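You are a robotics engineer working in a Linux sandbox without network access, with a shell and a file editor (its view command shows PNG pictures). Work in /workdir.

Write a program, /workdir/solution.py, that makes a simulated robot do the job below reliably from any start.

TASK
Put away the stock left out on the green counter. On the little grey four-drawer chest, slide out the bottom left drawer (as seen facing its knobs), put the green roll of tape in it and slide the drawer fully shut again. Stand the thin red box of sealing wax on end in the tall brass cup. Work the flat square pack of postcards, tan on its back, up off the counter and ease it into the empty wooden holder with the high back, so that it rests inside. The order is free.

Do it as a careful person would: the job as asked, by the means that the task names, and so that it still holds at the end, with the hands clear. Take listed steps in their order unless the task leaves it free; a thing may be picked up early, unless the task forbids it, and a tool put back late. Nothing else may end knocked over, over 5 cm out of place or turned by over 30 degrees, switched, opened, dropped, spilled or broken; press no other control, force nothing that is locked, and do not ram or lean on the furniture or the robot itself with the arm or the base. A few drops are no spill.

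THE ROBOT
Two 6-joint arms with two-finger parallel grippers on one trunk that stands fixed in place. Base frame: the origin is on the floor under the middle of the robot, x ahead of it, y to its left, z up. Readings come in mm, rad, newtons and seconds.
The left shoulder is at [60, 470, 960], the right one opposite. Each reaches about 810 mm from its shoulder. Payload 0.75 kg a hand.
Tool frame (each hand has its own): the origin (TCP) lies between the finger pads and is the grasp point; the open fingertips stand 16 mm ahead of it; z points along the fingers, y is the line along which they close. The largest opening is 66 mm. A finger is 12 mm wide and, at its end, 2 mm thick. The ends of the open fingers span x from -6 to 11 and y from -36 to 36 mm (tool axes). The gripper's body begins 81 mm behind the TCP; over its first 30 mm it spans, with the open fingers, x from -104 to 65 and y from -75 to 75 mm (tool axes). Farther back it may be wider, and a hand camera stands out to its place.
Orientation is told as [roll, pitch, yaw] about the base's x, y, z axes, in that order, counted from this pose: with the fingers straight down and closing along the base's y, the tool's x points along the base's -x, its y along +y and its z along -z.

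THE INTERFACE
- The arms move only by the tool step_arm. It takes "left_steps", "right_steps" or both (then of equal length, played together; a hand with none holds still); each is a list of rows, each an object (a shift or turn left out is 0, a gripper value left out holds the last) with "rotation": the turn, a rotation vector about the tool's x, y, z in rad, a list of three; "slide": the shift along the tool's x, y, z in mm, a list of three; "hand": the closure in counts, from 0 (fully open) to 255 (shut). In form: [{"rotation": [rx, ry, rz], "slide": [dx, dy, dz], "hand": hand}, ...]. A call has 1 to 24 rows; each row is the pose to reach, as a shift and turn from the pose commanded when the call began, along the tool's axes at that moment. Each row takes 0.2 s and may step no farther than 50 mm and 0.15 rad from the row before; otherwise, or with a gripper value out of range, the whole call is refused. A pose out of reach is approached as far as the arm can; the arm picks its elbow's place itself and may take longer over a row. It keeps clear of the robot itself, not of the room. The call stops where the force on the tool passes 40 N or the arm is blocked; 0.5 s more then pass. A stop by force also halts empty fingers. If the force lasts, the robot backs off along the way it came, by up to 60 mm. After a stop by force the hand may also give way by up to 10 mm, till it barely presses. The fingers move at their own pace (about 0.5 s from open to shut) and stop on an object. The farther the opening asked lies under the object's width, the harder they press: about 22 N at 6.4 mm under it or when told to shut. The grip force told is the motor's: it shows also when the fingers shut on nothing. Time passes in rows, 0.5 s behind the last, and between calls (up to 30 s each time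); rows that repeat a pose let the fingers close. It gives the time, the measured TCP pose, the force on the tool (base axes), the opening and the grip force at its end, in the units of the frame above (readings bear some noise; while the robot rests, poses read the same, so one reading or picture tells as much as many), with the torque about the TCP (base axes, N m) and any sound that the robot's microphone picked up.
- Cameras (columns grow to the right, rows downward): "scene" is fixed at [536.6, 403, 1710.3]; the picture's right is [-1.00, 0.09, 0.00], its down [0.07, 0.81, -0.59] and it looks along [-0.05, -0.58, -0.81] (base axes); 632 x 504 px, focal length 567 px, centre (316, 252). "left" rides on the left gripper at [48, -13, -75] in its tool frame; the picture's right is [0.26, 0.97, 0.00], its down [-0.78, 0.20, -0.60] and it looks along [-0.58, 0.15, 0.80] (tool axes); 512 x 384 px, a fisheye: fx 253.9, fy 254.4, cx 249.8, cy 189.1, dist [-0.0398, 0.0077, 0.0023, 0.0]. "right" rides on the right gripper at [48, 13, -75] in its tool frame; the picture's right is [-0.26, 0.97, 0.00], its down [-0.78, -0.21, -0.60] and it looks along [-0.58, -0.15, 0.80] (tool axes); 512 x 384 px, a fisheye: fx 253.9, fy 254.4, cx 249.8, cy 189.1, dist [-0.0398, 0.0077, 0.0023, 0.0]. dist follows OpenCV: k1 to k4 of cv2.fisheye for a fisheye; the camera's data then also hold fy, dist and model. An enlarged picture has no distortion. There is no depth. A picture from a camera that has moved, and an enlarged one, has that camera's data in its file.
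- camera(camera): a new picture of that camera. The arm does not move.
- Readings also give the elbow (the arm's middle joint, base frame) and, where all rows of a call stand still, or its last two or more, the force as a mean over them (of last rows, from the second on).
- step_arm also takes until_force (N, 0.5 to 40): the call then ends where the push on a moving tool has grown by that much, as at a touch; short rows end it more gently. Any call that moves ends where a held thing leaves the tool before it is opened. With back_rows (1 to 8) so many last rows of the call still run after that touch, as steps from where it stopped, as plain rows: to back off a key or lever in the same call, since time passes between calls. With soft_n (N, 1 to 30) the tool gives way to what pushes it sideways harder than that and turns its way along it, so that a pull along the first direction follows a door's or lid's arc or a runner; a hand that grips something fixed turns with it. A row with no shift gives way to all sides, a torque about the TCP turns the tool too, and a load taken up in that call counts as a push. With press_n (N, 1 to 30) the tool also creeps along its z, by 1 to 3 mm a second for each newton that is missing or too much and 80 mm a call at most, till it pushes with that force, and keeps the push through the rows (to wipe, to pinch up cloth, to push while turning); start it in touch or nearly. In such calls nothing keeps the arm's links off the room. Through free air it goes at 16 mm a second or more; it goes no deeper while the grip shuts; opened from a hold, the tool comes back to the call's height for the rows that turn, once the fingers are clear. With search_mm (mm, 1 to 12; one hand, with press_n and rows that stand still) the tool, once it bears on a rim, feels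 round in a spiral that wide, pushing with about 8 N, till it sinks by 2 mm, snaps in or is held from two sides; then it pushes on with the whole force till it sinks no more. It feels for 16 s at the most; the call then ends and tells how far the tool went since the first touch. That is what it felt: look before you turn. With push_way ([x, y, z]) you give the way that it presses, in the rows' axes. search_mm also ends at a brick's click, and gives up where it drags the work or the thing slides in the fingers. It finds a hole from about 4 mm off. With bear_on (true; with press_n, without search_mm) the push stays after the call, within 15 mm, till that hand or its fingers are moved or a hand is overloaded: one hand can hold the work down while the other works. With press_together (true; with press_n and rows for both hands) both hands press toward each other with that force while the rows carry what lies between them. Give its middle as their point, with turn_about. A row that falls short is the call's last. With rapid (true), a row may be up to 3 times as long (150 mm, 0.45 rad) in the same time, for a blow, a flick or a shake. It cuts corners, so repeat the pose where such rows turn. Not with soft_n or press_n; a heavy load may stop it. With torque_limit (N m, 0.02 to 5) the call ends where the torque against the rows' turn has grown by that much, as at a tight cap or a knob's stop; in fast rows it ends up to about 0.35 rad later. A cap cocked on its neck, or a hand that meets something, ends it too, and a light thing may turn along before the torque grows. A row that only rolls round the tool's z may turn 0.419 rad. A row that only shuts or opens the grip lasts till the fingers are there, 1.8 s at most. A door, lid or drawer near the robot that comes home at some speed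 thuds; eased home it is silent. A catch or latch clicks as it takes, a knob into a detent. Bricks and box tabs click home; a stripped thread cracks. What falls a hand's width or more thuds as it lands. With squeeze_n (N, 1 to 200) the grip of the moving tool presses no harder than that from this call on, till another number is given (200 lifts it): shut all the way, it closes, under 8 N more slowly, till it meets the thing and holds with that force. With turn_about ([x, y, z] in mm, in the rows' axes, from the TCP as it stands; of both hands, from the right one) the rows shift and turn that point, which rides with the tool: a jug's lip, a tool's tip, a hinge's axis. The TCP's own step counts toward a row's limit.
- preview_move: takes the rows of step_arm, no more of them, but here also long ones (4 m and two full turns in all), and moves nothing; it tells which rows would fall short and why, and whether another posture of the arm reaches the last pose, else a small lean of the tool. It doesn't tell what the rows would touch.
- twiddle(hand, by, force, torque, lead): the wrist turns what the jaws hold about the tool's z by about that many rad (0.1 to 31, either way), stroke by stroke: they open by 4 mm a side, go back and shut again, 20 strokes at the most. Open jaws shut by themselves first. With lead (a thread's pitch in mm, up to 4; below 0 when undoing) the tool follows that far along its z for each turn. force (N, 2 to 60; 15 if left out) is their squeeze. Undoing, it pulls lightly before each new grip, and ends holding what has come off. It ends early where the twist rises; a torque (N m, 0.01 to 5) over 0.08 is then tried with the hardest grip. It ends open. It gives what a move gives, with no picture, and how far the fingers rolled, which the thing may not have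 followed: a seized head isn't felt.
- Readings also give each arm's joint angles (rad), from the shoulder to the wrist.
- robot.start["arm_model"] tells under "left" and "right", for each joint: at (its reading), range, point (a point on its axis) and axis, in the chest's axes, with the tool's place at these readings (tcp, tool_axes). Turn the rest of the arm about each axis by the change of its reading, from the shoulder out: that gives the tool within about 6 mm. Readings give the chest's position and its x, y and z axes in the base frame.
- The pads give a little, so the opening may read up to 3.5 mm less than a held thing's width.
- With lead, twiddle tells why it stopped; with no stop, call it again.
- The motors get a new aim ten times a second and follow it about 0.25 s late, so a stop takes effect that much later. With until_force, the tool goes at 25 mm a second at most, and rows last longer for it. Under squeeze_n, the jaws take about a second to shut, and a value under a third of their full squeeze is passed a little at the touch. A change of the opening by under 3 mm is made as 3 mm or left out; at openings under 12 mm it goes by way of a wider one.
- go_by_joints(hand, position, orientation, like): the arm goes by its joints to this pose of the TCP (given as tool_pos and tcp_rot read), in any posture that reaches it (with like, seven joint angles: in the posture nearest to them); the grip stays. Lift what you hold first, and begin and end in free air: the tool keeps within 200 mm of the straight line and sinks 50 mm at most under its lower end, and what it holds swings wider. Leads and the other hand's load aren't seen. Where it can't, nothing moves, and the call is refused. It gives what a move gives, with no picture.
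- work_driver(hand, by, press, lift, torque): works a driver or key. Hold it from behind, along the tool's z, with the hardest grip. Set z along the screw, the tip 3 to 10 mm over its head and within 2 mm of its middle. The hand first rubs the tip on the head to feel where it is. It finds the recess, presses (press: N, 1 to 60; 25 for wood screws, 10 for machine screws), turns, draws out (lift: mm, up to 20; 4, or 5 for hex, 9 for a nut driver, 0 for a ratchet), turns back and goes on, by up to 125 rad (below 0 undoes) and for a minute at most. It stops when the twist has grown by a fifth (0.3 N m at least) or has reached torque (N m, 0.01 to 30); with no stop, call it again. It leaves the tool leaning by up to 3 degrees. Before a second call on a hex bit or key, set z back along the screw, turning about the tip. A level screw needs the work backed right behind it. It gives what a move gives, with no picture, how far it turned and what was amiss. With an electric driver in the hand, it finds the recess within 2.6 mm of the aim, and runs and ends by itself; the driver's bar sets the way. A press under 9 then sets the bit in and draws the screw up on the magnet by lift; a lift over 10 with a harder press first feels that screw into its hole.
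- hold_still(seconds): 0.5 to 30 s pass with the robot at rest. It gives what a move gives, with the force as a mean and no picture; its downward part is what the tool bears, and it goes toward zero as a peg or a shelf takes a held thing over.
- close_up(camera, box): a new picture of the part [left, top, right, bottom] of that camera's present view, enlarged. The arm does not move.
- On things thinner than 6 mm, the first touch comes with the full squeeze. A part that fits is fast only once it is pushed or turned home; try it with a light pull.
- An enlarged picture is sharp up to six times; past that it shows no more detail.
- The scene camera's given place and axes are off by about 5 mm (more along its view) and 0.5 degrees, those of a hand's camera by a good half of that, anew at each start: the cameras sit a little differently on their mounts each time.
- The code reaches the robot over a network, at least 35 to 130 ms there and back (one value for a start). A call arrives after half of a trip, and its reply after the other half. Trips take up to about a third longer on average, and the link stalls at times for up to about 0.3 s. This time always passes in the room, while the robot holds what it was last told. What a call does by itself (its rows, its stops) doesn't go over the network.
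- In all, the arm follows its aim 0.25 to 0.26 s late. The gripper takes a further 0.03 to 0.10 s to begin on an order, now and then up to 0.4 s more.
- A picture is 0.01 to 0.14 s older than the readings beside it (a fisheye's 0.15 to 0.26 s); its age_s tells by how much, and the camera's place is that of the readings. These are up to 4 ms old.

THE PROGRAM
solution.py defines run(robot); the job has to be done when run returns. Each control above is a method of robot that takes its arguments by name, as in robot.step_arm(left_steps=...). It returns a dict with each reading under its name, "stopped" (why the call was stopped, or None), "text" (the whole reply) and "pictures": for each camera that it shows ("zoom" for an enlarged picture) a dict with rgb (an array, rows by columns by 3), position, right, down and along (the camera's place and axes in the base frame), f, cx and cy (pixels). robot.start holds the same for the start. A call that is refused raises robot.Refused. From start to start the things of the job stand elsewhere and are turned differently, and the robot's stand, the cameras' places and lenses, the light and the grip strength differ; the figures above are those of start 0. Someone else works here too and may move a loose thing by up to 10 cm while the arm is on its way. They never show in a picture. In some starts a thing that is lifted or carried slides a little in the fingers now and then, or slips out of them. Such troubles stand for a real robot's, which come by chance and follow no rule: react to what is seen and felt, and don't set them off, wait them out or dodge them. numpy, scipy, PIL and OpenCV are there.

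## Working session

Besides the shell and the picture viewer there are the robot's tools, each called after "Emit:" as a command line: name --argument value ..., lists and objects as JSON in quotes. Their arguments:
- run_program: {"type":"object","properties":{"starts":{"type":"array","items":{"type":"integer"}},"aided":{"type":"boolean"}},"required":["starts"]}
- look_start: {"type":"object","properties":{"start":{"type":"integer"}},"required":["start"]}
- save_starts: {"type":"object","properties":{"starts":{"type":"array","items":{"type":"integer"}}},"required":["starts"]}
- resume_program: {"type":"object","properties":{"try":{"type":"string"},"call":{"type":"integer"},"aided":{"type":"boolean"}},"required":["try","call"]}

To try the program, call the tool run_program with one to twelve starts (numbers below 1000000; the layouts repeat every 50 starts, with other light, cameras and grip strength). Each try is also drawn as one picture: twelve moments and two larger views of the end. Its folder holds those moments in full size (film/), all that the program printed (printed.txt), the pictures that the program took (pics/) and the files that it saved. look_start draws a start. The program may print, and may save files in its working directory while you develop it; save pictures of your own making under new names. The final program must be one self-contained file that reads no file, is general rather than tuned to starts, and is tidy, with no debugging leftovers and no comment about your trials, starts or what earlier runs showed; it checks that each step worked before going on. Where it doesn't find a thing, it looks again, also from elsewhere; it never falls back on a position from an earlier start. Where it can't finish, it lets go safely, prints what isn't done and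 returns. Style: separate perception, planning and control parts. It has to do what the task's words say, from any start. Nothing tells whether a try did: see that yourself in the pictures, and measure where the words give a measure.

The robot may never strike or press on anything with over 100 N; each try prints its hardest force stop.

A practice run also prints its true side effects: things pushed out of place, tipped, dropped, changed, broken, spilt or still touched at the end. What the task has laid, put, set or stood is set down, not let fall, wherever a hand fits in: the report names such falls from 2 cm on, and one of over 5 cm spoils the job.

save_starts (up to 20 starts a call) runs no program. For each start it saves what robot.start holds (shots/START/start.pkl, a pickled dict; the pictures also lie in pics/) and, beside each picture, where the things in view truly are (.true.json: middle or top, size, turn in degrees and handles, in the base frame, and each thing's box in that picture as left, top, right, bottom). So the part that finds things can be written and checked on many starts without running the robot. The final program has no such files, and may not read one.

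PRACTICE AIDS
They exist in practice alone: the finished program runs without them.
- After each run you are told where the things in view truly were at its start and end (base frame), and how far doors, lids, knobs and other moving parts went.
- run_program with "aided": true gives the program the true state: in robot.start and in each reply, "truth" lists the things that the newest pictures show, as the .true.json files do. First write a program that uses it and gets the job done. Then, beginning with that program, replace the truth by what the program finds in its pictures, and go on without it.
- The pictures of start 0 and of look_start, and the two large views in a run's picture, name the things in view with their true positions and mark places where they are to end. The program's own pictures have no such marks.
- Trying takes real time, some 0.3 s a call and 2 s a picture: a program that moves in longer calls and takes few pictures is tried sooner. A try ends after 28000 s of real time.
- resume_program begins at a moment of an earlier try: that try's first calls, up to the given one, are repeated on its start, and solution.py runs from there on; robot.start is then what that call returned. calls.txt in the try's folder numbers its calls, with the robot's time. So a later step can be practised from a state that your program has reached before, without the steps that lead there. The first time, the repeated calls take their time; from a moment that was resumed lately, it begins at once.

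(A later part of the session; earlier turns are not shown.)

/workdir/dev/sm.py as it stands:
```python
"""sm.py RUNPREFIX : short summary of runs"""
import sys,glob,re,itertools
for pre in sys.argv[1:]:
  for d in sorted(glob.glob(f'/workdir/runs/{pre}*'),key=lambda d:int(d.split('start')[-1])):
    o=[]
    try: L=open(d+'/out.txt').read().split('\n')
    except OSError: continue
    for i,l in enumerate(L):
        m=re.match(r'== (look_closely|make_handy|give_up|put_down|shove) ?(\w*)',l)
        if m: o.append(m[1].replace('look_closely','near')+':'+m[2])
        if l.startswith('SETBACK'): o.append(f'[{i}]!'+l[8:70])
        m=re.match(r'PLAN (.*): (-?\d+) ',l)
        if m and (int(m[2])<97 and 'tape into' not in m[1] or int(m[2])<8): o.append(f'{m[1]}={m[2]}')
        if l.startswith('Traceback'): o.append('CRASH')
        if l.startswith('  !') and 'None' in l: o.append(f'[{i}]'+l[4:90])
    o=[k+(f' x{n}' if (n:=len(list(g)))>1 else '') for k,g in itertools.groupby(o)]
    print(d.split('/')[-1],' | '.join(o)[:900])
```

Emit:
run_program --starts '[1000,1003,1007,1012,1020,1025,1033,1041]'

```text
start 1000: the program ran to its end; ended at 358 s after 195 calls; force stops 0; side effects: none; picture: runs/024_start1000/film.png
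truly, at the start (base frame, mm): third small drawer middle [647.0, -32.0, 888.0], slid to 0.0 (shut 0.0, open 50.0); washi tape roll middle [402.0, 2.0, 867.0], turned -132.0 degrees; third small drawer tray top [647.0, -32.0, 868.0], turned -90.0 degrees; sealing wax box middle [466.0, 113.0, 883.0], turned -99.0 degrees; brass cup top [709.0, 109.0, 864.0], turned 98.0 degrees; postcard pack middle [362.0, -209.0, 863.0], turned -90.0 degrees; postcard box top [631.0, -246.0, 865.0], turned -29.0 degrees; second small drawer middle [647.0, -108.0, 953.0], slid to 0.0 (shut 0.0, open 50.0); first small drawer middle [647.0, -32.0, 953.0], slid to 0.0 (shut 0.0, open 50.0); cash key middle [551.0, 347.0, 965.0], slid to -0.0 (shut 0.0, open 3.0); small drawer chest middle [650.0, -70.0, 927.0], turned -90.0 degrees; postcard box middle [631.0, -246.0, 901.0], turned -29.0 degrees; fourth small drawer middle [647.0, -108.0, 888.0], slid to 0.0 (shut 0.0, open 50.0); add key middle [593.0, 347.0, 965.0], slid to -0.0 (shut 0.0, open 3.0); three key middle [551.0, 392.0, 965.0], slid to -0.0 (shut 0.0, open 3.0)
truly, at the end (base frame, mm): third small drawer middle [649.0, -32.0, 888.0], slid to -0.0 (shut 0.0, open 50.0); third small drawer tray top [649.0, -32.0, 868.0], turned -90.0 degrees; sealing wax box middle [711.0, 112.0, 918.0], turned 63.0 degrees; brass cup top [709.0, 109.0, 864.0], turned 98.0 degrees; postcard pack middle [649.0, -218.0, 916.0], turned -30.0 degrees; postcard box top [631.0, -246.0, 865.0], turned -29.0 degrees; cash key middle [551.0, 347.0, 965.0], slid to -0.0 (shut 0.0, open 3.0); zero key middle [509.0, 470.0, 965.0], slid to -0.0 (shut 0.0, open 3.0); three key middle [551.0, 392.0, 965.0], slid to -0.0 (shut 0.0, open 3.0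); two key middle [551.0, 431.0, 965.0], slid to -0.0 (shut 0.0, open 3.0); add key middle [593.0, 347.0, 965.0], slid to -0.0 (shut 0.0, open 3.0); one key middle [551.0, 470.0, 965.0], slid to -0.0 (shut 0.0, open 3.0); six key middle [593.0, 392.0, 965.0], slid to -0.0 (shut 0.0, open 3.0); five key middle [593.0, 431.0, 965.0], slid to -0.0 (shut 0.0, open 3.0); cash drawer middle [533.0, 469.0, 889.0], slid to 0.0 (shut 0.0, open 170.0); four key middle [593.0, 470.0, 965.0], slid to -0.0 (shut 0.0, open 3.0)
truly, parts that move: third small drawer slides from 0 (shut) to 50 (open) mm: 0 at the start, 0 to 50 on the way, -0 at the end; second small drawer slides from 0 (shut) to 50 (open) mm: 0 at the start, 0 to 0 on the way, 0 at the end; first small drawer slides from 0 (shut) to 50 (open) mm: 0 at the start, 0 to 0 on the way, 0 at the end; cash key slides from 0 (shut) to 3 (open) mm: -0 at the start, -0 to -0 on the way, -0 at the end; fourth small drawer slides from 0 (shut) to 50 (open) mm: 0 at the start, 0 to 0 on the way, 0 at the end; add key slides from 0 (shut) to 3 (open) mm: -0 at the start, -0 to -0 on the way, -0 at the end; three key slides from 0 (shut) to 3 (open) mm: -0 at the start, -0 to -0 on the way, -0 at the end; spray bottle trigger turns from 0 (shut) to 20 (open) degrees: -0 at the start, -0 to -0 on the way, -0 at the end

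start 1003: the program ran to its end; ended at 351 s after 195 calls; force stops 0; side effects: none; picture: runs/024_start1003/film.png
truly, at the start (base frame, mm): third small drawer middle [547.0, 18.0, 888.0], slid to 0.0 (shut 0.0, open 50.0); washi tape roll middle [339.0, 34.0, 867.0], turned 161.0 degrees; third small drawer tray top [547.0, 18.0, 868.0], turned -90.0 degrees; sealing wax box middle [267.0, 185.0, 883.0], turned 33.0 degrees; postcard pack middle [262.0, -159.0, 863.0], turned -90.0 degrees; postcard box top [409.0, -221.0, 865.0], turned -92.0 degrees; postcard box middle [409.0, -221.0, 901.0], turned -92.0 degrees; second small drawer middle [547.0, -58.0, 953.0], slid to 0.0 (shut 0.0, open 50.0); first small drawer middle [547.0, 18.0, 953.0], slid to 0.0 (shut 0.0, open 50.0); small drawer chest middle [550.0, -20.0, 927.0], turned -90.0 degrees; fourth small drawer middle [547.0, -58.0, 888.0], slid to 0.0 (shut 0.0, open 50.0); cash key middle [451.0, 397.0, 965.0], slid to -0.0 (shut 0.0, open 3.0); spray bottle trigger middle [643.0, -200.0, 1085.0], turned to -0.0 degrees (shut 0.0, open 20.0); brass cup middle [585.0, 143.0, 910.0], turned 97.0 degrees; add key middle [493.0, 397.0, 965.0], slid to -0.0 (shut 0.0, open 3.0); three key middle [451.0, 442.0, 965.0], slid to -0.0 (shut 0.0, open 3.0)
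truly, at the end (base frame, mm): third small drawer middle [547.0, 18.0, 888.0], slid to -0.0 (shut 0.0, open 50.0); sealing wax box middle [584.0, 144.0, 918.0], turned 72.0 degrees; postcard pack middle [443.0, -222.0, 916.0], turned 88.0 degrees; postcard box top [409.0, -221.0, 865.0], turned -92.0 degrees; cash key middle [451.0, 397.0, 965.0], slid to -0.0 (shut 0.0, open 3.0); three key middle [451.0, 442.0, 965.0], slid to -0.0 (shut 0.0, open 3.0); postcard box middle [409.0, -221.0, 901.0], turned -92.0 degrees; two dollar coin middle [372.0, 422.0, 876.0], turned -90.0 degrees; add key middle [493.0, 397.0, 965.0], slid to -0.0 (shut 0.0, open 3.0); two key middle [451.0, 481.0, 965.0], slid to -0.0 (shut 0.0, open 3.0); zero key middle [409.0, 520.0, 965.0], slid to -0.0 (shut 0.0, open 3.0); six key middle [493.0, 442.0, 965.0], slid to -0.0 (shut 0.0, open 3.0); clear key middle [535.0, 397.0, 965.0], slid to -0.0 (shut 0.0, open 3.0); one key middle [451.0, 520.0, 965.0], slid to -0.0 (shut 0.0, open 3.0); five key middle [493.0, 481.0, 965.0], slid to -0.0 (shut 0.0, open 3.0); nine key middle [535.0, 442.0, 965.0], slid to -0.0 (shut 0.0, open 3.0)
truly, parts that move: third small drawer slides from 0 (shut) to 50 (open) mm: 0 at the start, 0 to 50 on the way, -0 at the end; second small drawer slides from 0 (shut) to 50 (open) mm: 0 at the start, 0 to 0 on the way, 0 at the end; first small drawer slides from 0 (shut) to 50 (open) mm: 0 at the start, 0 to 0.3 on the way, 0.3 at the end; fourth small drawer slides from 0 (shut) to 50 (open) mm: 0 at the start, 0 to 0 on the way, 0 at the end; cash key slides from 0 (shut) to 3 (open) mm: -0 at the start, -0 to -0 on the way, -0 at the end; spray bottle trigger turns from 0 (shut) to 20 (open) degrees: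 -0 at the start, -0 to -0 on the way, -0 at the end; add key slides from 0 (shut) to 3 (open) mm: -0 at the start, -0 to -0 on the way, -0 at the end; three key slides from 0 (shut) to 3 (open) mm: -0 at the start, -0 to -0 on the way, -0 at the end

start 1007: the program ran to its end; ended at 731 s after 312 calls; force stops 0; side effects: none; picture: runs/024_start1007/film.png
truly, at the start (base frame, mm): third small drawer middle [647.0, -32.0, 888.0], slid to 0.0 (shut 0.0, open 50.0); washi tape roll middle [508.0, -14.0, 867.0], turned -71.0 degrees; third small drawer tray top [647.0, -32.0, 868.0], turned -90.0 degrees; sealing wax box middle [517.0, 122.0, 883.0], turned -73.0 degrees; postcard pack middle [362.0, -209.0, 863.0], turned -90.0 degrees; postcard box top [529.0, -338.0, 865.0], turned -12.0 degrees; postcard box middle [529.0, -338.0, 901.0], turned -12.0 degrees; second small drawer middle [647.0, -108.0, 953.0], slid to 0.0 (shut 0.0, open 50.0); first small drawer middle [647.0, -32.0, 953.0], slid to 0.0 (shut 0.0, open 50.0); cash key middle [551.0, 347.0, 965.0], slid to -0.0 (shut 0.0, open 3.0); small drawer chest middle [650.0, -70.0, 927.0], turned -90.0 degrees; fourth small drawer middle [647.0, -108.0, 888.0], slid to 0.0 (shut 0.0, open 50.0); add key middle [593.0, 347.0, 965.0], slid to -0.0 (shut 0.0, open 3.0); three key middle [551.0, 392.0, 965.0], slid to -0.0 (shut 0.0, open 3.0); spray bottle trigger middle [743.0, -250.0, 1085.0], turned to -0.0 degrees (shut 0.0, open 20.0)
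truly, at the end (base frame, mm): third small drawer middle [649.0, -31.0, 888.0], slid to -0.0 (shut 0.0, open 50.0); third small drawer tray top [649.0, -31.0, 868.0], turned -91.0 degrees; sealing wax box middle [661.0, 243.0, 918.0], turned 72.0 degrees; brass cup top [662.0, 243.0, 864.0], turned -160.0 degrees; postcard pack middle [537.0, -304.0, 916.0], turned 168.0 degrees; postcard box top [529.0, -338.0, 865.0], turned -12.0 degrees; cash key middle [551.0, 347.0, 965.0], slid to -0.0 (shut 0.0, open 3.0); zero key middle [509.0, 470.0, 965.0], slid to -0.0 (shut 0.0, open 3.0); three key middle [551.0, 392.0, 965.0], slid to -0.0 (shut 0.0, open 3.0); two key middle [551.0, 431.0, 965.0], slid to -0.0 (shut 0.0, open 3.0); postcard box middle [529.0, -338.0, 901.0], turned -12.0 degrees; add key middle [593.0, 347.0, 965.0], slid to -0.0 (shut 0.0, open 3.0); one key middle [551.0, 470.0, 965.0], slid to -0.0 (shut 0.0, open 3.0); six key middle [593.0, 392.0, 965.0], slid to -0.0 (shut 0.0, open 3.0); five key middle [593.0, 431.0, 965.0], slid to -0.0 (shut 0.0, open 3.0); cash drawer middle [533.0, 469.0, 889.0], slid to 0.0 (shut 0.0, open 170.0)
truly, parts that move: third small drawer slides from 0 (shut) to 50 (open) mm: 0 at the start, 0 to 49.9 on the way, -0 at the end; second small drawer slides from 0 (shut) to 50 (open) mm: 0 at the start, 0 to 0.1 on the way, 0.1 at the end; first small drawer slides from 0 (shut) to 50 (open) mm: 0 at the start, 0 to 0.1 on the way, 0.1 at the end; cash key slides from 0 (shut) to 3 (open) mm: -0 at the start, -0 to -0 on the way, -0 at the end; fourth small drawer slides from 0 (shut) to 50 (open) mm: 0 at the start, 0 to 0 on the way, 0 at the end; add key slides from 0 (shut) to 3 (open) mm: -0 at the start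, -0 to -0 on the way, -0 at the end; three key slides from 0 (shut) to 3 (open) mm: -0 at the start, -0 to -0 on the way, -0 at the end; spray bottle trigger turns from 0 (shut) to 20 (open) degrees: -0 at the start, -0 to -0 on the way, -0 at the end
Setback: the tape is not to be seen.
Setback: the tape is not to be seen.
Not done: the tape in the drawer.

start 1012: the program ran to its end; ended at 388 s after 207 calls; force stops 0; side effects: none; picture: runs/024_start1012/film.png
truly, at the start (base frame, mm): third small drawer middle [547.0, 18.0, 888.0], slid to 0.0 (shut 0.0, open 50.0); washi tape roll middle [308.0, 87.0, 867.0], turned -28.0 degrees; third small drawer tray top [547.0, 18.0, 868.0], turned -90.0 degrees; sealing wax box middle [446.0, 135.0, 883.0], turned 80.0 degrees; postcard pack middle [262.0, -159.0, 863.0], turned -90.0 degrees; postcard box top [387.0, -290.0, 865.0], turned -175.0 degrees; second small drawer middle [547.0, -58.0, 953.0], slid to 0.0 (shut 0.0, open 50.0); first small drawer middle [547.0, 18.0, 953.0], slid to 0.0 (shut 0.0, open 50.0); postcard box middle [387.0, -290.0, 901.0], turned -175.0 degrees; small drawer chest middle [550.0, -20.0, 927.0], turned -90.0 degrees; fourth small drawer middle [547.0, -58.0, 888.0], slid to 0.0 (shut 0.0, open 50.0); brass cup middle [525.0, 246.0, 910.0], turned -46.0 degrees; spray bottle trigger middle [643.0, -200.0, 1085.0], turned to -0.0 degrees (shut 0.0, open 20.0); cash key middle [451.0, 397.0, 965.0], slid to -0.0 (shut 0.0, open 3.0); three key middle [451.0, 442.0, 965.0], slid to -0.0 (shut 0.0, open 3.0); clear key middle [535.0, 397.0, 965.0], slid to -0.0 (shut 0.0, open 3.0)
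truly, at the end (base frame, mm): third small drawer middle [547.0, 18.0, 888.0], slid to -0.0 (shut 0.0, open 50.0); sealing wax box middle [523.0, 246.0, 918.0], turned -105.0 degrees; postcard pack middle [388.0, -324.0, 916.0], turned 4.0 degrees; postcard box top [387.0, -290.0, 865.0], turned -175.0 degrees; postcard box middle [387.0, -290.0, 901.0], turned -175.0 degrees; cash key middle [451.0, 397.0, 965.0], slid to -0.0 (shut 0.0, open 3.0); three key middle [451.0, 442.0, 965.0], slid to -0.0 (shut 0.0, open 3.0); two dollar coin middle [372.0, 422.0, 876.0], turned -90.0 degrees; add key middle [493.0, 397.0, 965.0], slid to -0.0 (shut 0.0, open 3.0); two key middle [451.0, 481.0, 965.0], slid to -0.0 (shut 0.0, open 3.0); zero key middle [409.0, 520.0, 965.0], slid to -0.0 (shut 0.0, open 3.0); six key middle [493.0, 442.0, 965.0], slid to -0.0 (shut 0.0, open 3.0); clear key middle [535.0, 397.0, 965.0], slid to -0.0 (shut 0.0, open 3.0); one key middle [451.0, 520.0, 965.0], slid to -0.0 (shut 0.0, open 3.0); five key middle [493.0, 481.0, 965.0], slid to -0.0 (shut 0.0, open 3.0); brass cup middle [525.0, 246.0, 910.0], turned -46.0 degrees
truly, parts that move: third small drawer slides from 0 (shut) to 50 (open) mm: 0 at the start, 0 to 50 on the way, -0 at the end; second small drawer slides from 0 (shut) to 50 (open) mm: 0 at the start, 0 to 0 on the way, 0 at the end; first small drawer slides from 0 (shut) to 50 (open) mm: 0 at the start, 0 to 0 on the way, 0 at the end; fourth small drawer slides from 0 (shut) to 50 (open) mm: 0 at the start, 0 to 0 on the way, 0 at the end; spray bottle trigger turns from 0 (shut) to 20 (open) degrees: -0 at the start, -0 to -0 on the way, -0 at the end; cash key slides from 0 (shut) to 3 (open) mm: -0 at the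 start, -0 to -0 on the way, -0 at the end; three key slides from 0 (shut) to 3 (open) mm: -0 at the start, -0 to -0 on the way, -0 at the end; clear key slides from 0 (shut) to 3 (open) mm: -0 at the start, -0 to -0 on the way, -0 at the end

start 1020: the program ran to its end; ended at 364 s after 202 calls; force stops 0; side effects: none; picture: runs/024_start1020/film.png
truly, at the start (base frame, mm): third small drawer middle [597.0, -32.0, 888.0], slid to 0.0 (shut 0.0, open 50.0); washi tape roll middle [385.0, 40.0, 867.0], turned -22.0 degrees; third small drawer tray top [597.0, -32.0, 868.0], turned -90.0 degrees; sealing wax box middle [297.0, 131.0, 883.0], turned 15.0 degrees; brass cup top [552.0, 139.0, 864.0], turned -90.0 degrees; postcard pack middle [312.0, -209.0, 863.0], turned -90.0 degrees; postcard box top [511.0, -293.0, 865.0], turned 61.0 degrees; brass cup middle [552.0, 139.0, 910.0], turned -90.0 degrees; first small drawer middle [597.0, -32.0, 953.0], slid to 0.0 (shut 0.0, open 50.0); cash key middle [501.0, 347.0, 965.0], slid to -0.0 (shut 0.0, open 3.0); postcard box middle [511.0, -293.0, 901.0], turned 61.0 degrees; second small drawer middle [597.0, -108.0, 953.0], slid to 0.0 (shut 0.0, open 50.0); small drawer chest middle [600.0, -70.0, 927.0], turned -90.0 degrees; three key middle [501.0, 392.0, 965.0], slid to -0.0 (shut 0.0, open 3.0); fourth small drawer middle [597.0, -108.0, 888.0], slid to 0.0 (shut 0.0, open 50.0); six key middle [543.0, 392.0, 965.0], slid to -0.0 (shut 0.0, open 3.0)
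truly, at the end (base frame, mm): third small drawer middle [596.0, -32.0, 888.0], slid to -0.0 (shut 0.0, open 50.0); third small drawer tray top [596.0, -32.0, 868.0], turned -90.0 degrees; sealing wax box middle [553.0, 139.0, 918.0], turned -111.0 degrees; brass cup top [552.0, 139.0, 864.0], turned -90.0 degrees; postcard pack middle [480.0, -278.0, 916.0], turned 61.0 degrees; postcard box top [511.0, -293.0, 865.0], turned 61.0 degrees; cash key middle [501.0, 347.0, 965.0], slid to -0.0 (shut 0.0, open 3.0); zero key middle [459.0, 470.0, 965.0], slid to -0.0 (shut 0.0, open 3.0); add key middle [543.0, 347.0, 965.0], slid to -0.0 (shut 0.0, open 3.0); postcard box middle [511.0, -293.0, 901.0], turned 61.0 degrees; cash drawer middle [483.0, 469.0, 889.0], slid to 0.0 (shut 0.0, open 170.0); clear key middle [585.0, 347.0, 965.0], slid to -0.0 (shut 0.0, open 3.0); brass cup middle [552.0, 139.0, 910.0], turned -90.0 degrees; cash register middle [550.0, 470.0, 960.0], turned -90.0 degrees; second small drawer middle [596.0, -108.0, 953.0], slid to 0.1 (shut 0.0, open 50.0); desk lamp middle [551.0, -510.0, 1088.0], turned -90.0 degrees
truly, parts that move: third small drawer slides from 0 (shut) to 50 (open) mm: 0 at the start, 0 to 50 on the way, -0 at the end; first small drawer slides from 0 (shut) to 50 (open) mm: 0 at the start, 0 to 0.1 on the way, 0.1 at the end; cash key slides from 0 (shut) to 3 (open) mm: -0 at the start, -0 to -0 on the way, -0 at the end; second small drawer slides from 0 (shut) to 50 (open) mm: 0 at the start, 0 to 0.1 on the way, 0.1 at the end; three key slides from 0 (shut) to 3 (open) mm: -0 at the start, -0 to -0 on the way, -0 at the end; fourth small drawer slides from 0 (shut) to 50 (open) mm: 0 at the start, 0 to 0.1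 on the way, 0.1 at the end; six key slides from 0 (shut) to 3 (open) mm: -0 at the start, -0 to -0 on the way, -0 at the end; five key slides from 0 (shut) to 3 (open) mm: -0 at the start, -0 to -0 on the way, -0 at the end

start 1025: the program ran to its end; ended at 415 s after 229 calls; force stops 0; side effects: none; picture: runs/024_start1025/film.png
truly, at the start (base frame, mm): third small drawer middle [547.0, -32.0, 888.0], slid to 0.0 (shut 0.0, open 50.0); washi tape roll middle [360.0, 45.0, 867.0], turned 162.0 degrees; third small drawer tray top [547.0, -32.0, 868.0], turned -90.0 degrees; sealing wax box middle [287.0, 224.0, 883.0], turned 34.0 degrees; brass cup top [411.0, 194.0, 864.0], turned 80.0 degrees; postcard pack middle [262.0, -209.0, 863.0], turned -90.0 degrees; postcard box top [532.0, -299.0, 865.0], turned -115.0 degrees; brass cup middle [411.0, 194.0, 910.0], turned 80.0 degrees; second small drawer middle [547.0, -108.0, 953.0], slid to 0.0 (shut 0.0, open 50.0); first small drawer middle [547.0, -32.0, 953.0], slid to 0.0 (shut 0.0, open 50.0); add key middle [493.0, 347.0, 965.0], slid to -0.0 (shut 0.0, open 3.0); small drawer chest middle [550.0, -70.0, 927.0], turned -90.0 degrees; three key middle [451.0, 392.0, 965.0], slid to -0.0 (shut 0.0, open 3.0); fourth small drawer middle [547.0, -108.0, 888.0], slid to 0.0 (shut 0.0, open 50.0); clear key middle [535.0, 347.0, 965.0], slid to -0.0 (shut 0.0, open 3.0); two key middle [451.0, 431.0, 965.0], slid to -0.0 (shut 0.0, open 3.0)
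truly, at the end (base frame, mm): third small drawer middle [558.0, -30.0, 888.0], slid to -0.0 (shut 0.0, open 50.0); sealing wax box middle [411.0, 193.0, 918.0], turned -117.0 degrees; brass cup top [411.0, 194.0, 864.0], turned 80.0 degrees; postcard pack middle [563.0, -314.0, 916.0], turned -115.0 degrees; postcard box top [532.0, -299.0, 865.0], turned -115.0 degrees; cash key middle [451.0, 347.0, 965.0], slid to -0.0 (shut 0.0, open 3.0); two dollar coin middle [372.0, 372.0, 876.0], turned -90.0 degrees; zero key middle [409.0, 470.0, 965.0], slid to -0.0 (shut 0.0, open 3.0); brass cup middle [411.0, 194.0, 910.0], turned 80.0 degrees; two key middle [451.0, 431.0, 965.0], slid to -0.0 (shut 0.0, open 3.0); add key middle [493.0, 347.0, 965.0], slid to -0.0 (shut 0.0, open 3.0); one key middle [451.0, 470.0, 965.0], slid to -0.0 (shut 0.0, open 3.0); clear key middle [535.0, 347.0, 965.0], slid to -0.0 (shut 0.0, open 3.0); four key middle [493.0, 470.0, 965.0], slid to -0.0 (shut 0.0, open 3.0); cash drawer middle [433.0, 469.0, 889.0], slid to 0.0 (shut 0.0, open 170.0); postcard box middle [532.0, -299.0, 901.0], turned -115.0 degrees
truly, parts that move: third small drawer slides from 0 (shut) to 50 (open) mm: 0 at the start, 0 to 50 on the way, -0 at the end; second small drawer slides from 0 (shut) to 50 (open) mm: 0 at the start, 0 to 0.3 on the way, 0.3 at the end; first small drawer slides from 0 (shut) to 50 (open) mm: 0 at the start, 0 to 0.3 on the way, 0.3 at the end; add key slides from 0 (shut) to 3 (open) mm: -0 at the start, -0 to -0 on the way, -0 at the end; three key slides from 0 (shut) to 3 (open) mm: -0 at the start, -0 to -0 on the way, -0 at the end; fourth small drawer slides from 0 (shut) to 50 (open) mm: 0 at the start, 0 to 0.1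 on the way, 0.1 at the end; clear key slides from 0 (shut) to 3 (open) mm: -0 at the start, -0 to -0 on the way, -0 at the end; two key slides from 0 (shut) to 3 (open) mm: -0 at the start, -0 to -0 on the way, -0 at the end
Setback: the pack has moved.

start 1033: the program ran to its end; ended at 359 s after 201 calls; force stops 0; side effects: none; picture: runs/024_start1033/film.png
truly, at the start (base frame, mm): third small drawer middle [547.0, 18.0, 888.0], slid to 0.0 (shut 0.0, open 50.0); washi tape roll middle [359.0, 110.0, 867.0], turned 27.0 degrees; third small drawer tray top [547.0, 18.0, 868.0], turned -90.0 degrees; sealing wax box middle [471.0, 156.0, 883.0], turned 29.0 degrees; postcard pack middle [262.0, -159.0, 863.0], turned -90.0 degrees; postcard box top [427.0, -241.0, 865.0], turned 65.0 degrees; postcard box middle [427.0, -241.0, 901.0], turned 65.0 degrees; first small drawer middle [547.0, 18.0, 953.0], slid to 0.0 (shut 0.0, open 50.0); second small drawer middle [547.0, -58.0, 953.0], slid to 0.0 (shut 0.0, open 50.0); small drawer chest middle [550.0, -20.0, 927.0], turned -90.0 degrees; fourth small drawer middle [547.0, -58.0, 888.0], slid to 0.0 (shut 0.0, open 50.0); spray bottle trigger middle [643.0, -200.0, 1085.0], turned to -0.0 degrees (shut 0.0, open 20.0); brass cup middle [605.0, 161.0, 910.0], turned 103.0 degrees; clear key middle [535.0, 397.0, 965.0], slid to -0.0 (shut 0.0, open 3.0)
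truly, at the end (base frame, mm): third small drawer middle [548.0, 19.0, 888.0], slid to -0.0 (shut 0.0, open 50.0); sealing wax box middle [607.0, 160.0, 918.0], turned -110.0 degrees; postcard pack middle [396.0, -226.0, 916.0], turned 65.0 degrees; postcard box top [427.0, -241.0, 865.0], turned 65.0 degrees; cash key middle [451.0, 397.0, 965.0], slid to -0.0 (shut 0.0, open 3.0); postcard box middle [427.0, -241.0, 901.0], turned 65.0 degrees; three key middle [451.0, 442.0, 965.0], slid to -0.0 (shut 0.0, open 3.0); two dollar coin middle [372.0, 422.0, 876.0], turned -90.0 degrees; two key middle [451.0, 481.0, 965.0], slid to -0.0 (shut 0.0, open 3.0); zero key middle [409.0, 520.0, 965.0], slid to -0.0 (shut 0.0, open 3.0); one key middle [451.0, 520.0, 965.0], slid to -0.0 (shut 0.0, open 3.0); five key middle [493.0, 481.0, 965.0], slid to -0.0 (shut 0.0, open 3.0); desk lamp middle [501.0, -460.0, 1088.0], turned -90.0 degrees; four key middle [493.0, 520.0, 965.0], slid to -0.0 (shut 0.0, open 3.0); cash drawer middle [433.0, 519.0, 889.0], slid to 0.0 (shut 0.0, open 170.0); seven key middle [535.0, 520.0, 965.0], slid to -0.0 (shut 0.0, open 3.0)
truly, parts that move: third small drawer slides from 0 (shut) to 50 (open) mm: 0 at the start, 0 to 50 on the way, -0 at the end; first small drawer slides from 0 (shut) to 50 (open) mm: 0 at the start, 0 to 0 on the way, 0 at the end; second small drawer slides from 0 (shut) to 50 (open) mm: 0 at the start, 0 to 0 on the way, 0 at the end; fourth small drawer slides from 0 (shut) to 50 (open) mm: 0 at the start, 0 to 0 on the way, 0 at the end; spray bottle trigger turns from 0 (shut) to 20 (open) degrees: -0 at the start, -0 to -0 on the way, -0 at the end; clear key slides from 0 (shut) to 3 (open) mm: -0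 at the start, -0 to -0 on the way, -0 at the end; zero key slides from 0 (shut) to 3 (open) mm: -0 at the start, -0 to -0 on the way, -0 at the end; one key slides from 0 (shut) to 3 (open) mm: -0 at the start, -0 to -0 on the way, -0 at the end

start 1041: the program ran to its end; ended at 394 s after 225 calls; force stops 0; side effects: none; picture: runs/024_start1041/film.png
truly, at the start (base frame, mm): third small drawer middle [597.0, -82.0, 888.0], slid to 0.0 (shut 0.0, open 50.0); washi tape roll middle [358.0, -25.0, 867.0], turned -172.0 degrees; third small drawer tray top [597.0, -82.0, 868.0], turned -90.0 degrees; sealing wax box middle [440.0, 159.0, 883.0], turned -135.0 degrees; postcard pack middle [312.0, -259.0, 863.0], turned -90.0 degrees; postcard box top [448.0, -300.0, 865.0], turned 6.0 degrees; postcard box middle [448.0, -300.0, 901.0], turned 6.0 degrees; second small drawer middle [597.0, -158.0, 953.0], slid to 0.0 (shut 0.0, open 50.0); cash key middle [501.0, 297.0, 965.0], slid to -0.0 (shut 0.0, open 3.0); first small drawer middle [597.0, -82.0, 953.0], slid to 0.0 (shut 0.0, open 50.0); small drawer chest middle [600.0, -120.0, 927.0], turned -90.0 degrees; add key middle [543.0, 297.0, 965.0], slid to -0.0 (shut 0.0, open 3.0); three key middle [501.0, 342.0, 965.0], slid to -0.0 (shut 0.0, open 3.0); fourth small drawer middle [597.0, -158.0, 888.0], slid to 0.0 (shut 0.0, open 50.0); brass cup middle [627.0, 24.0, 910.0], turned -178.0 degrees; six key middle [543.0, 342.0, 965.0], slid to -0.0 (shut 0.0, open 3.0)
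truly, at the end (base frame, mm): third small drawer middle [596.0, -82.0, 888.0], slid to -0.0 (shut 0.0, open 50.0); third small drawer tray top [596.0, -82.0, 868.0], turned -90.0 degrees; sealing wax box middle [625.0, 24.0, 918.0], turned 57.0 degrees; brass cup top [627.0, 24.0, 864.0], turned -178.0 degrees; postcard pack middle [442.0, -265.0, 916.0], turned -174.0 degrees; postcard box top [448.0, -300.0, 865.0], turned 6.0 degrees; zero key middle [459.0, 420.0, 965.0], slid to -0.0 (shut 0.0, open 3.0); cash key middle [501.0, 297.0, 965.0], slid to -0.0 (shut 0.0, open 3.0); three key middle [501.0, 342.0, 965.0], slid to -0.0 (shut 0.0, open 3.0); postcard box middle [448.0, -300.0, 901.0], turned 6.0 degrees; two key middle [501.0, 381.0, 965.0], slid to -0.0 (shut 0.0, open 3.0); one key middle [501.0, 420.0, 965.0], slid to -0.0 (shut 0.0, open 3.0); add key middle [543.0, 297.0, 965.0], slid to -0.0 (shut 0.0, open 3.0); six key middle [543.0, 342.0, 965.0], slid to -0.0 (shut 0.0, open 3.0); five key middle [543.0, 381.0, 965.0], slid to -0.0 (shut 0.0, open 3.0); cash drawer middle [483.0, 419.0, 889.0], slid to 0.0 (shut 0.0, open 170.0)
truly, parts that move: third small drawer slides from 0 (shut) to 50 (open) mm: 0 at the start, 0 to 50 on the way, -0 at the end; second small drawer slides from 0 (shut) to 50 (open) mm: 0 at the start, 0 to 0.1 on the way, 0 at the end; cash key slides from 0 (shut) to 3 (open) mm: -0 at the start, -0 to -0 on the way, -0 at the end; first small drawer slides from 0 (shut) to 50 (open) mm: 0 at the start, 0 to 0.2 on the way, 0.2 at the end; add key slides from 0 (shut) to 3 (open) mm: -0 at the start, -0 to -0 on the way, -0 at the end; three key slides from 0 (shut) to 3 (open) mm: -0 at the start, -0 to -0 on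 the way, -0 at the end; fourth small drawer slides from 0 (shut) to 50 (open) mm: 0 at the start, 0 to 0.1 on the way, 0.1 at the end; six key slides from 0 (shut) to 3 (open) mm: -0 at the start, -0 to -0 on the way, -0 at the end
```

```bash
cd /workdir/dev; python3 sm.py 024; grep -n "look\|SETB\|==" ../runs/024_start1007/out.txt | cut -c1-220 | sed -n 20,90p
```

```text
024_start1000 take the pack=92
024_start1003 near:wax
024_start1007 near:tape | give_up:tape | near:tape | give_up:tape | near:tape | give_up:tape | near:tape | give_up:tape | near:tape x2 | give_up:tape | near:tape | give_up:tape | near:tape | give_up:tape | near:tape | give_up:tape | near:tape | give_up:tape | near:tape | give_up:tape | [211]!the tape is not to be seen | near:tape | give_up:tape | near:tape | give_up:tape | near:tape | give_up:tape | near:tape x2 | give_up:tape | near:tape x2 | give_up:tape | near:tape | give_up:tape | near:tape | give_up:tape | near:tape | give_up:tape | near:tape | give_up:tape | near:tape x2 | give_up:tape | [365]!the tape is not to be seen
024_start1012 near:wax | near:tape
024_start1020 
024_start1025 take the pack=96 | [177]!the pack has moved | [188]!there is no room to take the pack | make_handy:pack | shove:pack | take the pack=96
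024_start1033 
024_start1041 [15]!there is no room to stand the wax in the cup | make_handy:wax | put_down:left | put the wax down=96
32:== set_in left  (call 32)
35:look 11 call 35 take_in ['left', 'scene'] 1.8s {}  
36:look 12 call 35 locate ['left', 'scene'] 0.4s ('wax', 10, 0.49, '[29.8  0.3 40.6  1. ]')  
39:look 13 call 38 take_in ['left', 'scene'] 1.3s {}  
40:look 14 call 38 locate ['left', 'scene'] 0.2s ('wax', 10, 0.46, '[30.1  0.2 40.8  1. ]')  
46:look 15 call 45 take_in ['left', 'scene'] 1.1s {}  
47:look 16 call 45 locate ['left', 'scene'] 0.1s ('wax', 10, 0.51, '[29.9  0.3 41.1  1. ]')  
50:look 17 call 49 take_in ['left', 'scene'] 0.8s {}  
51:look 18 call 49 locate ['left', 'scene'] 0.2s ('wax', 10, 0.6, '[29.8  0.2 40.9  1. ]')  
53:look 19 call 52 take_in ['left', 'scene'] 0.6s {}  
54:look 20 call 52 locate ['left', 'scene'] 0.1s ('wax', 10, 0.41, '[30.4  0.1 40.4  1. ]')  
56:== let_go left 22.9 (call 53)
57:== confirm left wax (call 54)
59:look 21 call 57 take_in ['left', 'scene'] 3.9s {'wax': 0.47}  
60:== stow_tape (call 57)
61:== find tape (call 57)
64:look 22 call 63 take_in ['scene', 'scene', 'left', 'right'] 1.6s {'tape': 0.71}  
65:== slide_drawer 50.0 (call 63)
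66:== find chest (call 63)
67:look 23 call 67 take_in ['scene', 'scene', 'left', 'right'] 2.6s {'chest': 1.4}  
68:== with_room tape  (call 67)
70:== reach drawer right (call 67)
72:look 24 call 71 take_in ['right', 'scene'] 0.4s {}  
74:look 25 call 73 take_in ['right'] 0.5s {}  
76:look 26 call 75 take_in ['right'] 0.2s {}  
78:== shut 10 (call 76)
81:== leave_knob right right (call 78)
83:look 27 call 82 take_in ['right', 'scene'] 0.4s {}  
84:look 28 call 82 locate ['right', 'scene'] 0.1s ('drawer', 8, 0.55, '[-85.9  38.    0.1   1. ]')  
85:== with_room tape  (call 82)
89:== pick tape left (call 84)
90:== reach tape left (call 84)
92:look 29 call 88 take_in ['left', 'scene'] 0.9s {}  
94:look 30 call 90 take_in ['left'] 0.3s {}  
96:look 31 call 92 take_in ['left'] 0.3s {}  
102:== shut 200 (call 97)
105:look 32 call 101 take_in ['left', 'scene'] 0.4s {}  
106:look 33 call 101 locate ['left', 'scene'] 0.1s ('tape', 10, 0.4, '[ 3.1 -0.2 12.3  1. ]')  
107:== hand_over left (call 101)
110:look 34 call 104 take_in ['left', 'scene'] 1.0s {}  
111:look 35 call 104 locate ['left', 'scene'] 0.1s ('tape', 10, 0.52, '[ 3.1 -0.2 13.1  1. ]')  
112:== reach tape right (call 104)
114:look 36 call 109 take_in ['right', 'scene'] 0.4s {}  
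116:look 37 call 111 take_in ['right'] 0.3s {}  
118:look 38 call 113 take_in ['right'] 0.2s {}  
120:== shut 200 (call 114)
125:look 39 call 121 take_in ['right', 'scene'] 0.4s {}  
126:look 40 call 121 locate ['right', 'scene'] 0.2s ('tape', 10, 0.35, '[ 5.4  0.1 24.4  1. ]')  
127:== set_in right  (call 121)
130:look 41 call 126 take_in ['right', 'scene'] 1.2s {}  
131:look 42 call 126 locate ['right', 'scene'] 4.9s ('tape', 10, 0.27, '[ 4.2 -0.2 25.9  1. ]')  
134:look 43 call 129 take_in ['right', 'scene'] 0.5s {}  
135:look 44 call 129 locate ['right', 'scene'] 3.1s ('tape', 10, 0.31, '[ 4.2 -0.2 24.5  1. ]')  
137:look 45 call 132 take_in ['right', 'scene'] 0.7s {}  
138:look 46 call 132 locate ['right', 'scene'] 2.6s ('tape', 10, 0.29, '[ 4.2 -0.2 24.3  1. ]')  
140:== let_go right 20.1 (call 133)
141:== confirm right tape (call 134)
143:look 47 call 137 take_in ['right', 'scene'] 14.6s {'tape': 0.16}  
144:== find tape (call 137)
147:look 48 call 143 take_in ['scene', 'scene', 'left', 'right'] 27.9s {'tape': 0.33}  
148:== look_closely tape  (call 143)
149:PLAN look closely: 123 ['right', 0, 47, 230] 0.8s
151:look 49 call 146 take_in ['right', 'scene'] 7.5s {'tape': 0.03}  
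152:== give_up tape (call 146)
153:== look_closely tape  (call 146)
154:PLAN look closely: 122 ['right', 0, 46, 245] 0.3s
156:look 50 call 149 take_in ['right', 'scene'] 7.1s {'tape': 0.03} {'tape'} 
157:== give_up tape (call 149)
158:== look_closely tape  (call 149)
159:PLAN look closely: 132 ['right', -3, 53, 232] 0.3s
161:look 51 call 152 take_in ['right', 'scene'] 7.3s {'tape': 0.0} {'tape'} 
```

View /workdir/runs/024_start1007/film.png

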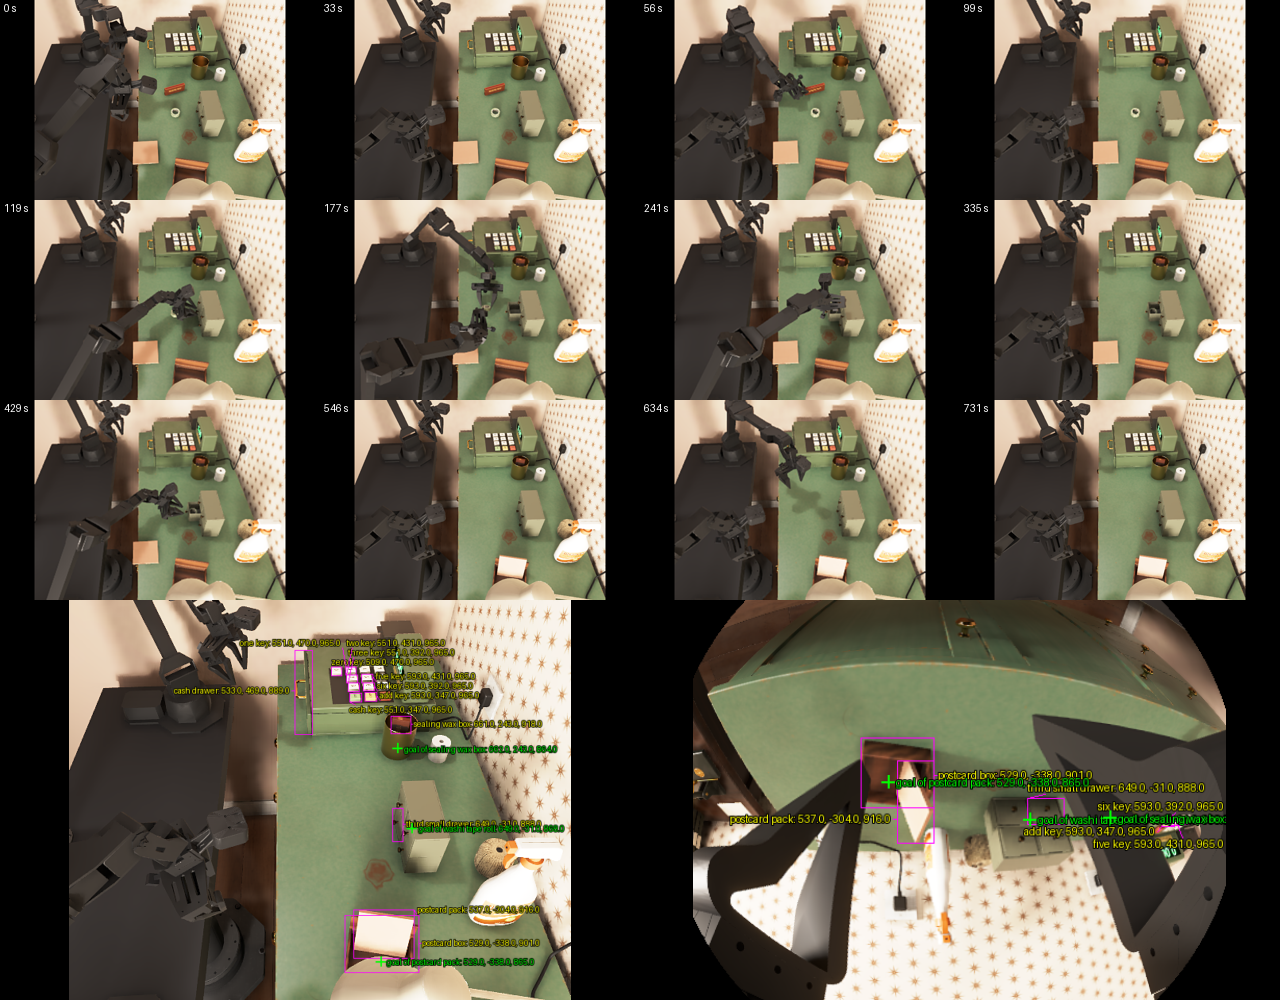

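```bash
cd /workdir/dev; cat show.py | head -50; ./py show.py 024_start1007 /tmp/a.png 3 0.8 46 47 49 raw
```

```text
"""show.py RUN out.png cols scale look[:k]... [raw] : overlays of logged looks"""
from dv import *
def load(run):
    L=pickle.load(open(f'/workdir/runs/{run}/log.pkl','rb'))
    for e in L:
        for k in ('before','after'):
            if k in e: b=Belief.__new__(Belief); b.__dict__=e[k]; e[k]=b
    return L
def looks(run): return [e for e in load(run) if e['kind']=='look']
if __name__=='__main__':
    run,out,cols,sc=sys.argv[1:5]; sc=float(sc); LL=looks(run); ims=[];lab=[]
    a=sys.argv[5:]; raw='raw' in a; when='before' if 'before' in a else 'after'
    for w in [x for x in a if x[0].isdigit()]:
        i,_,k=w.partition(':'); e=LL[int(i)]
        for j,(cam,pic) in enumerate(e['pics']):
            if k and int(k)!=j: continue
            v=View(cam,pic,e[when]); s2=sc*512/v.rgb.shape[1]
            ims.append(cv2.resize(v.rgb,None,fx=s2,fy=s2,interpolation=cv2.INTER_CUBIC) if raw else draw(e[when],v,s2)); lab.append(f'{i}:{j} {cam}')
    save(out,mont(ims,int(cols),lab))
```

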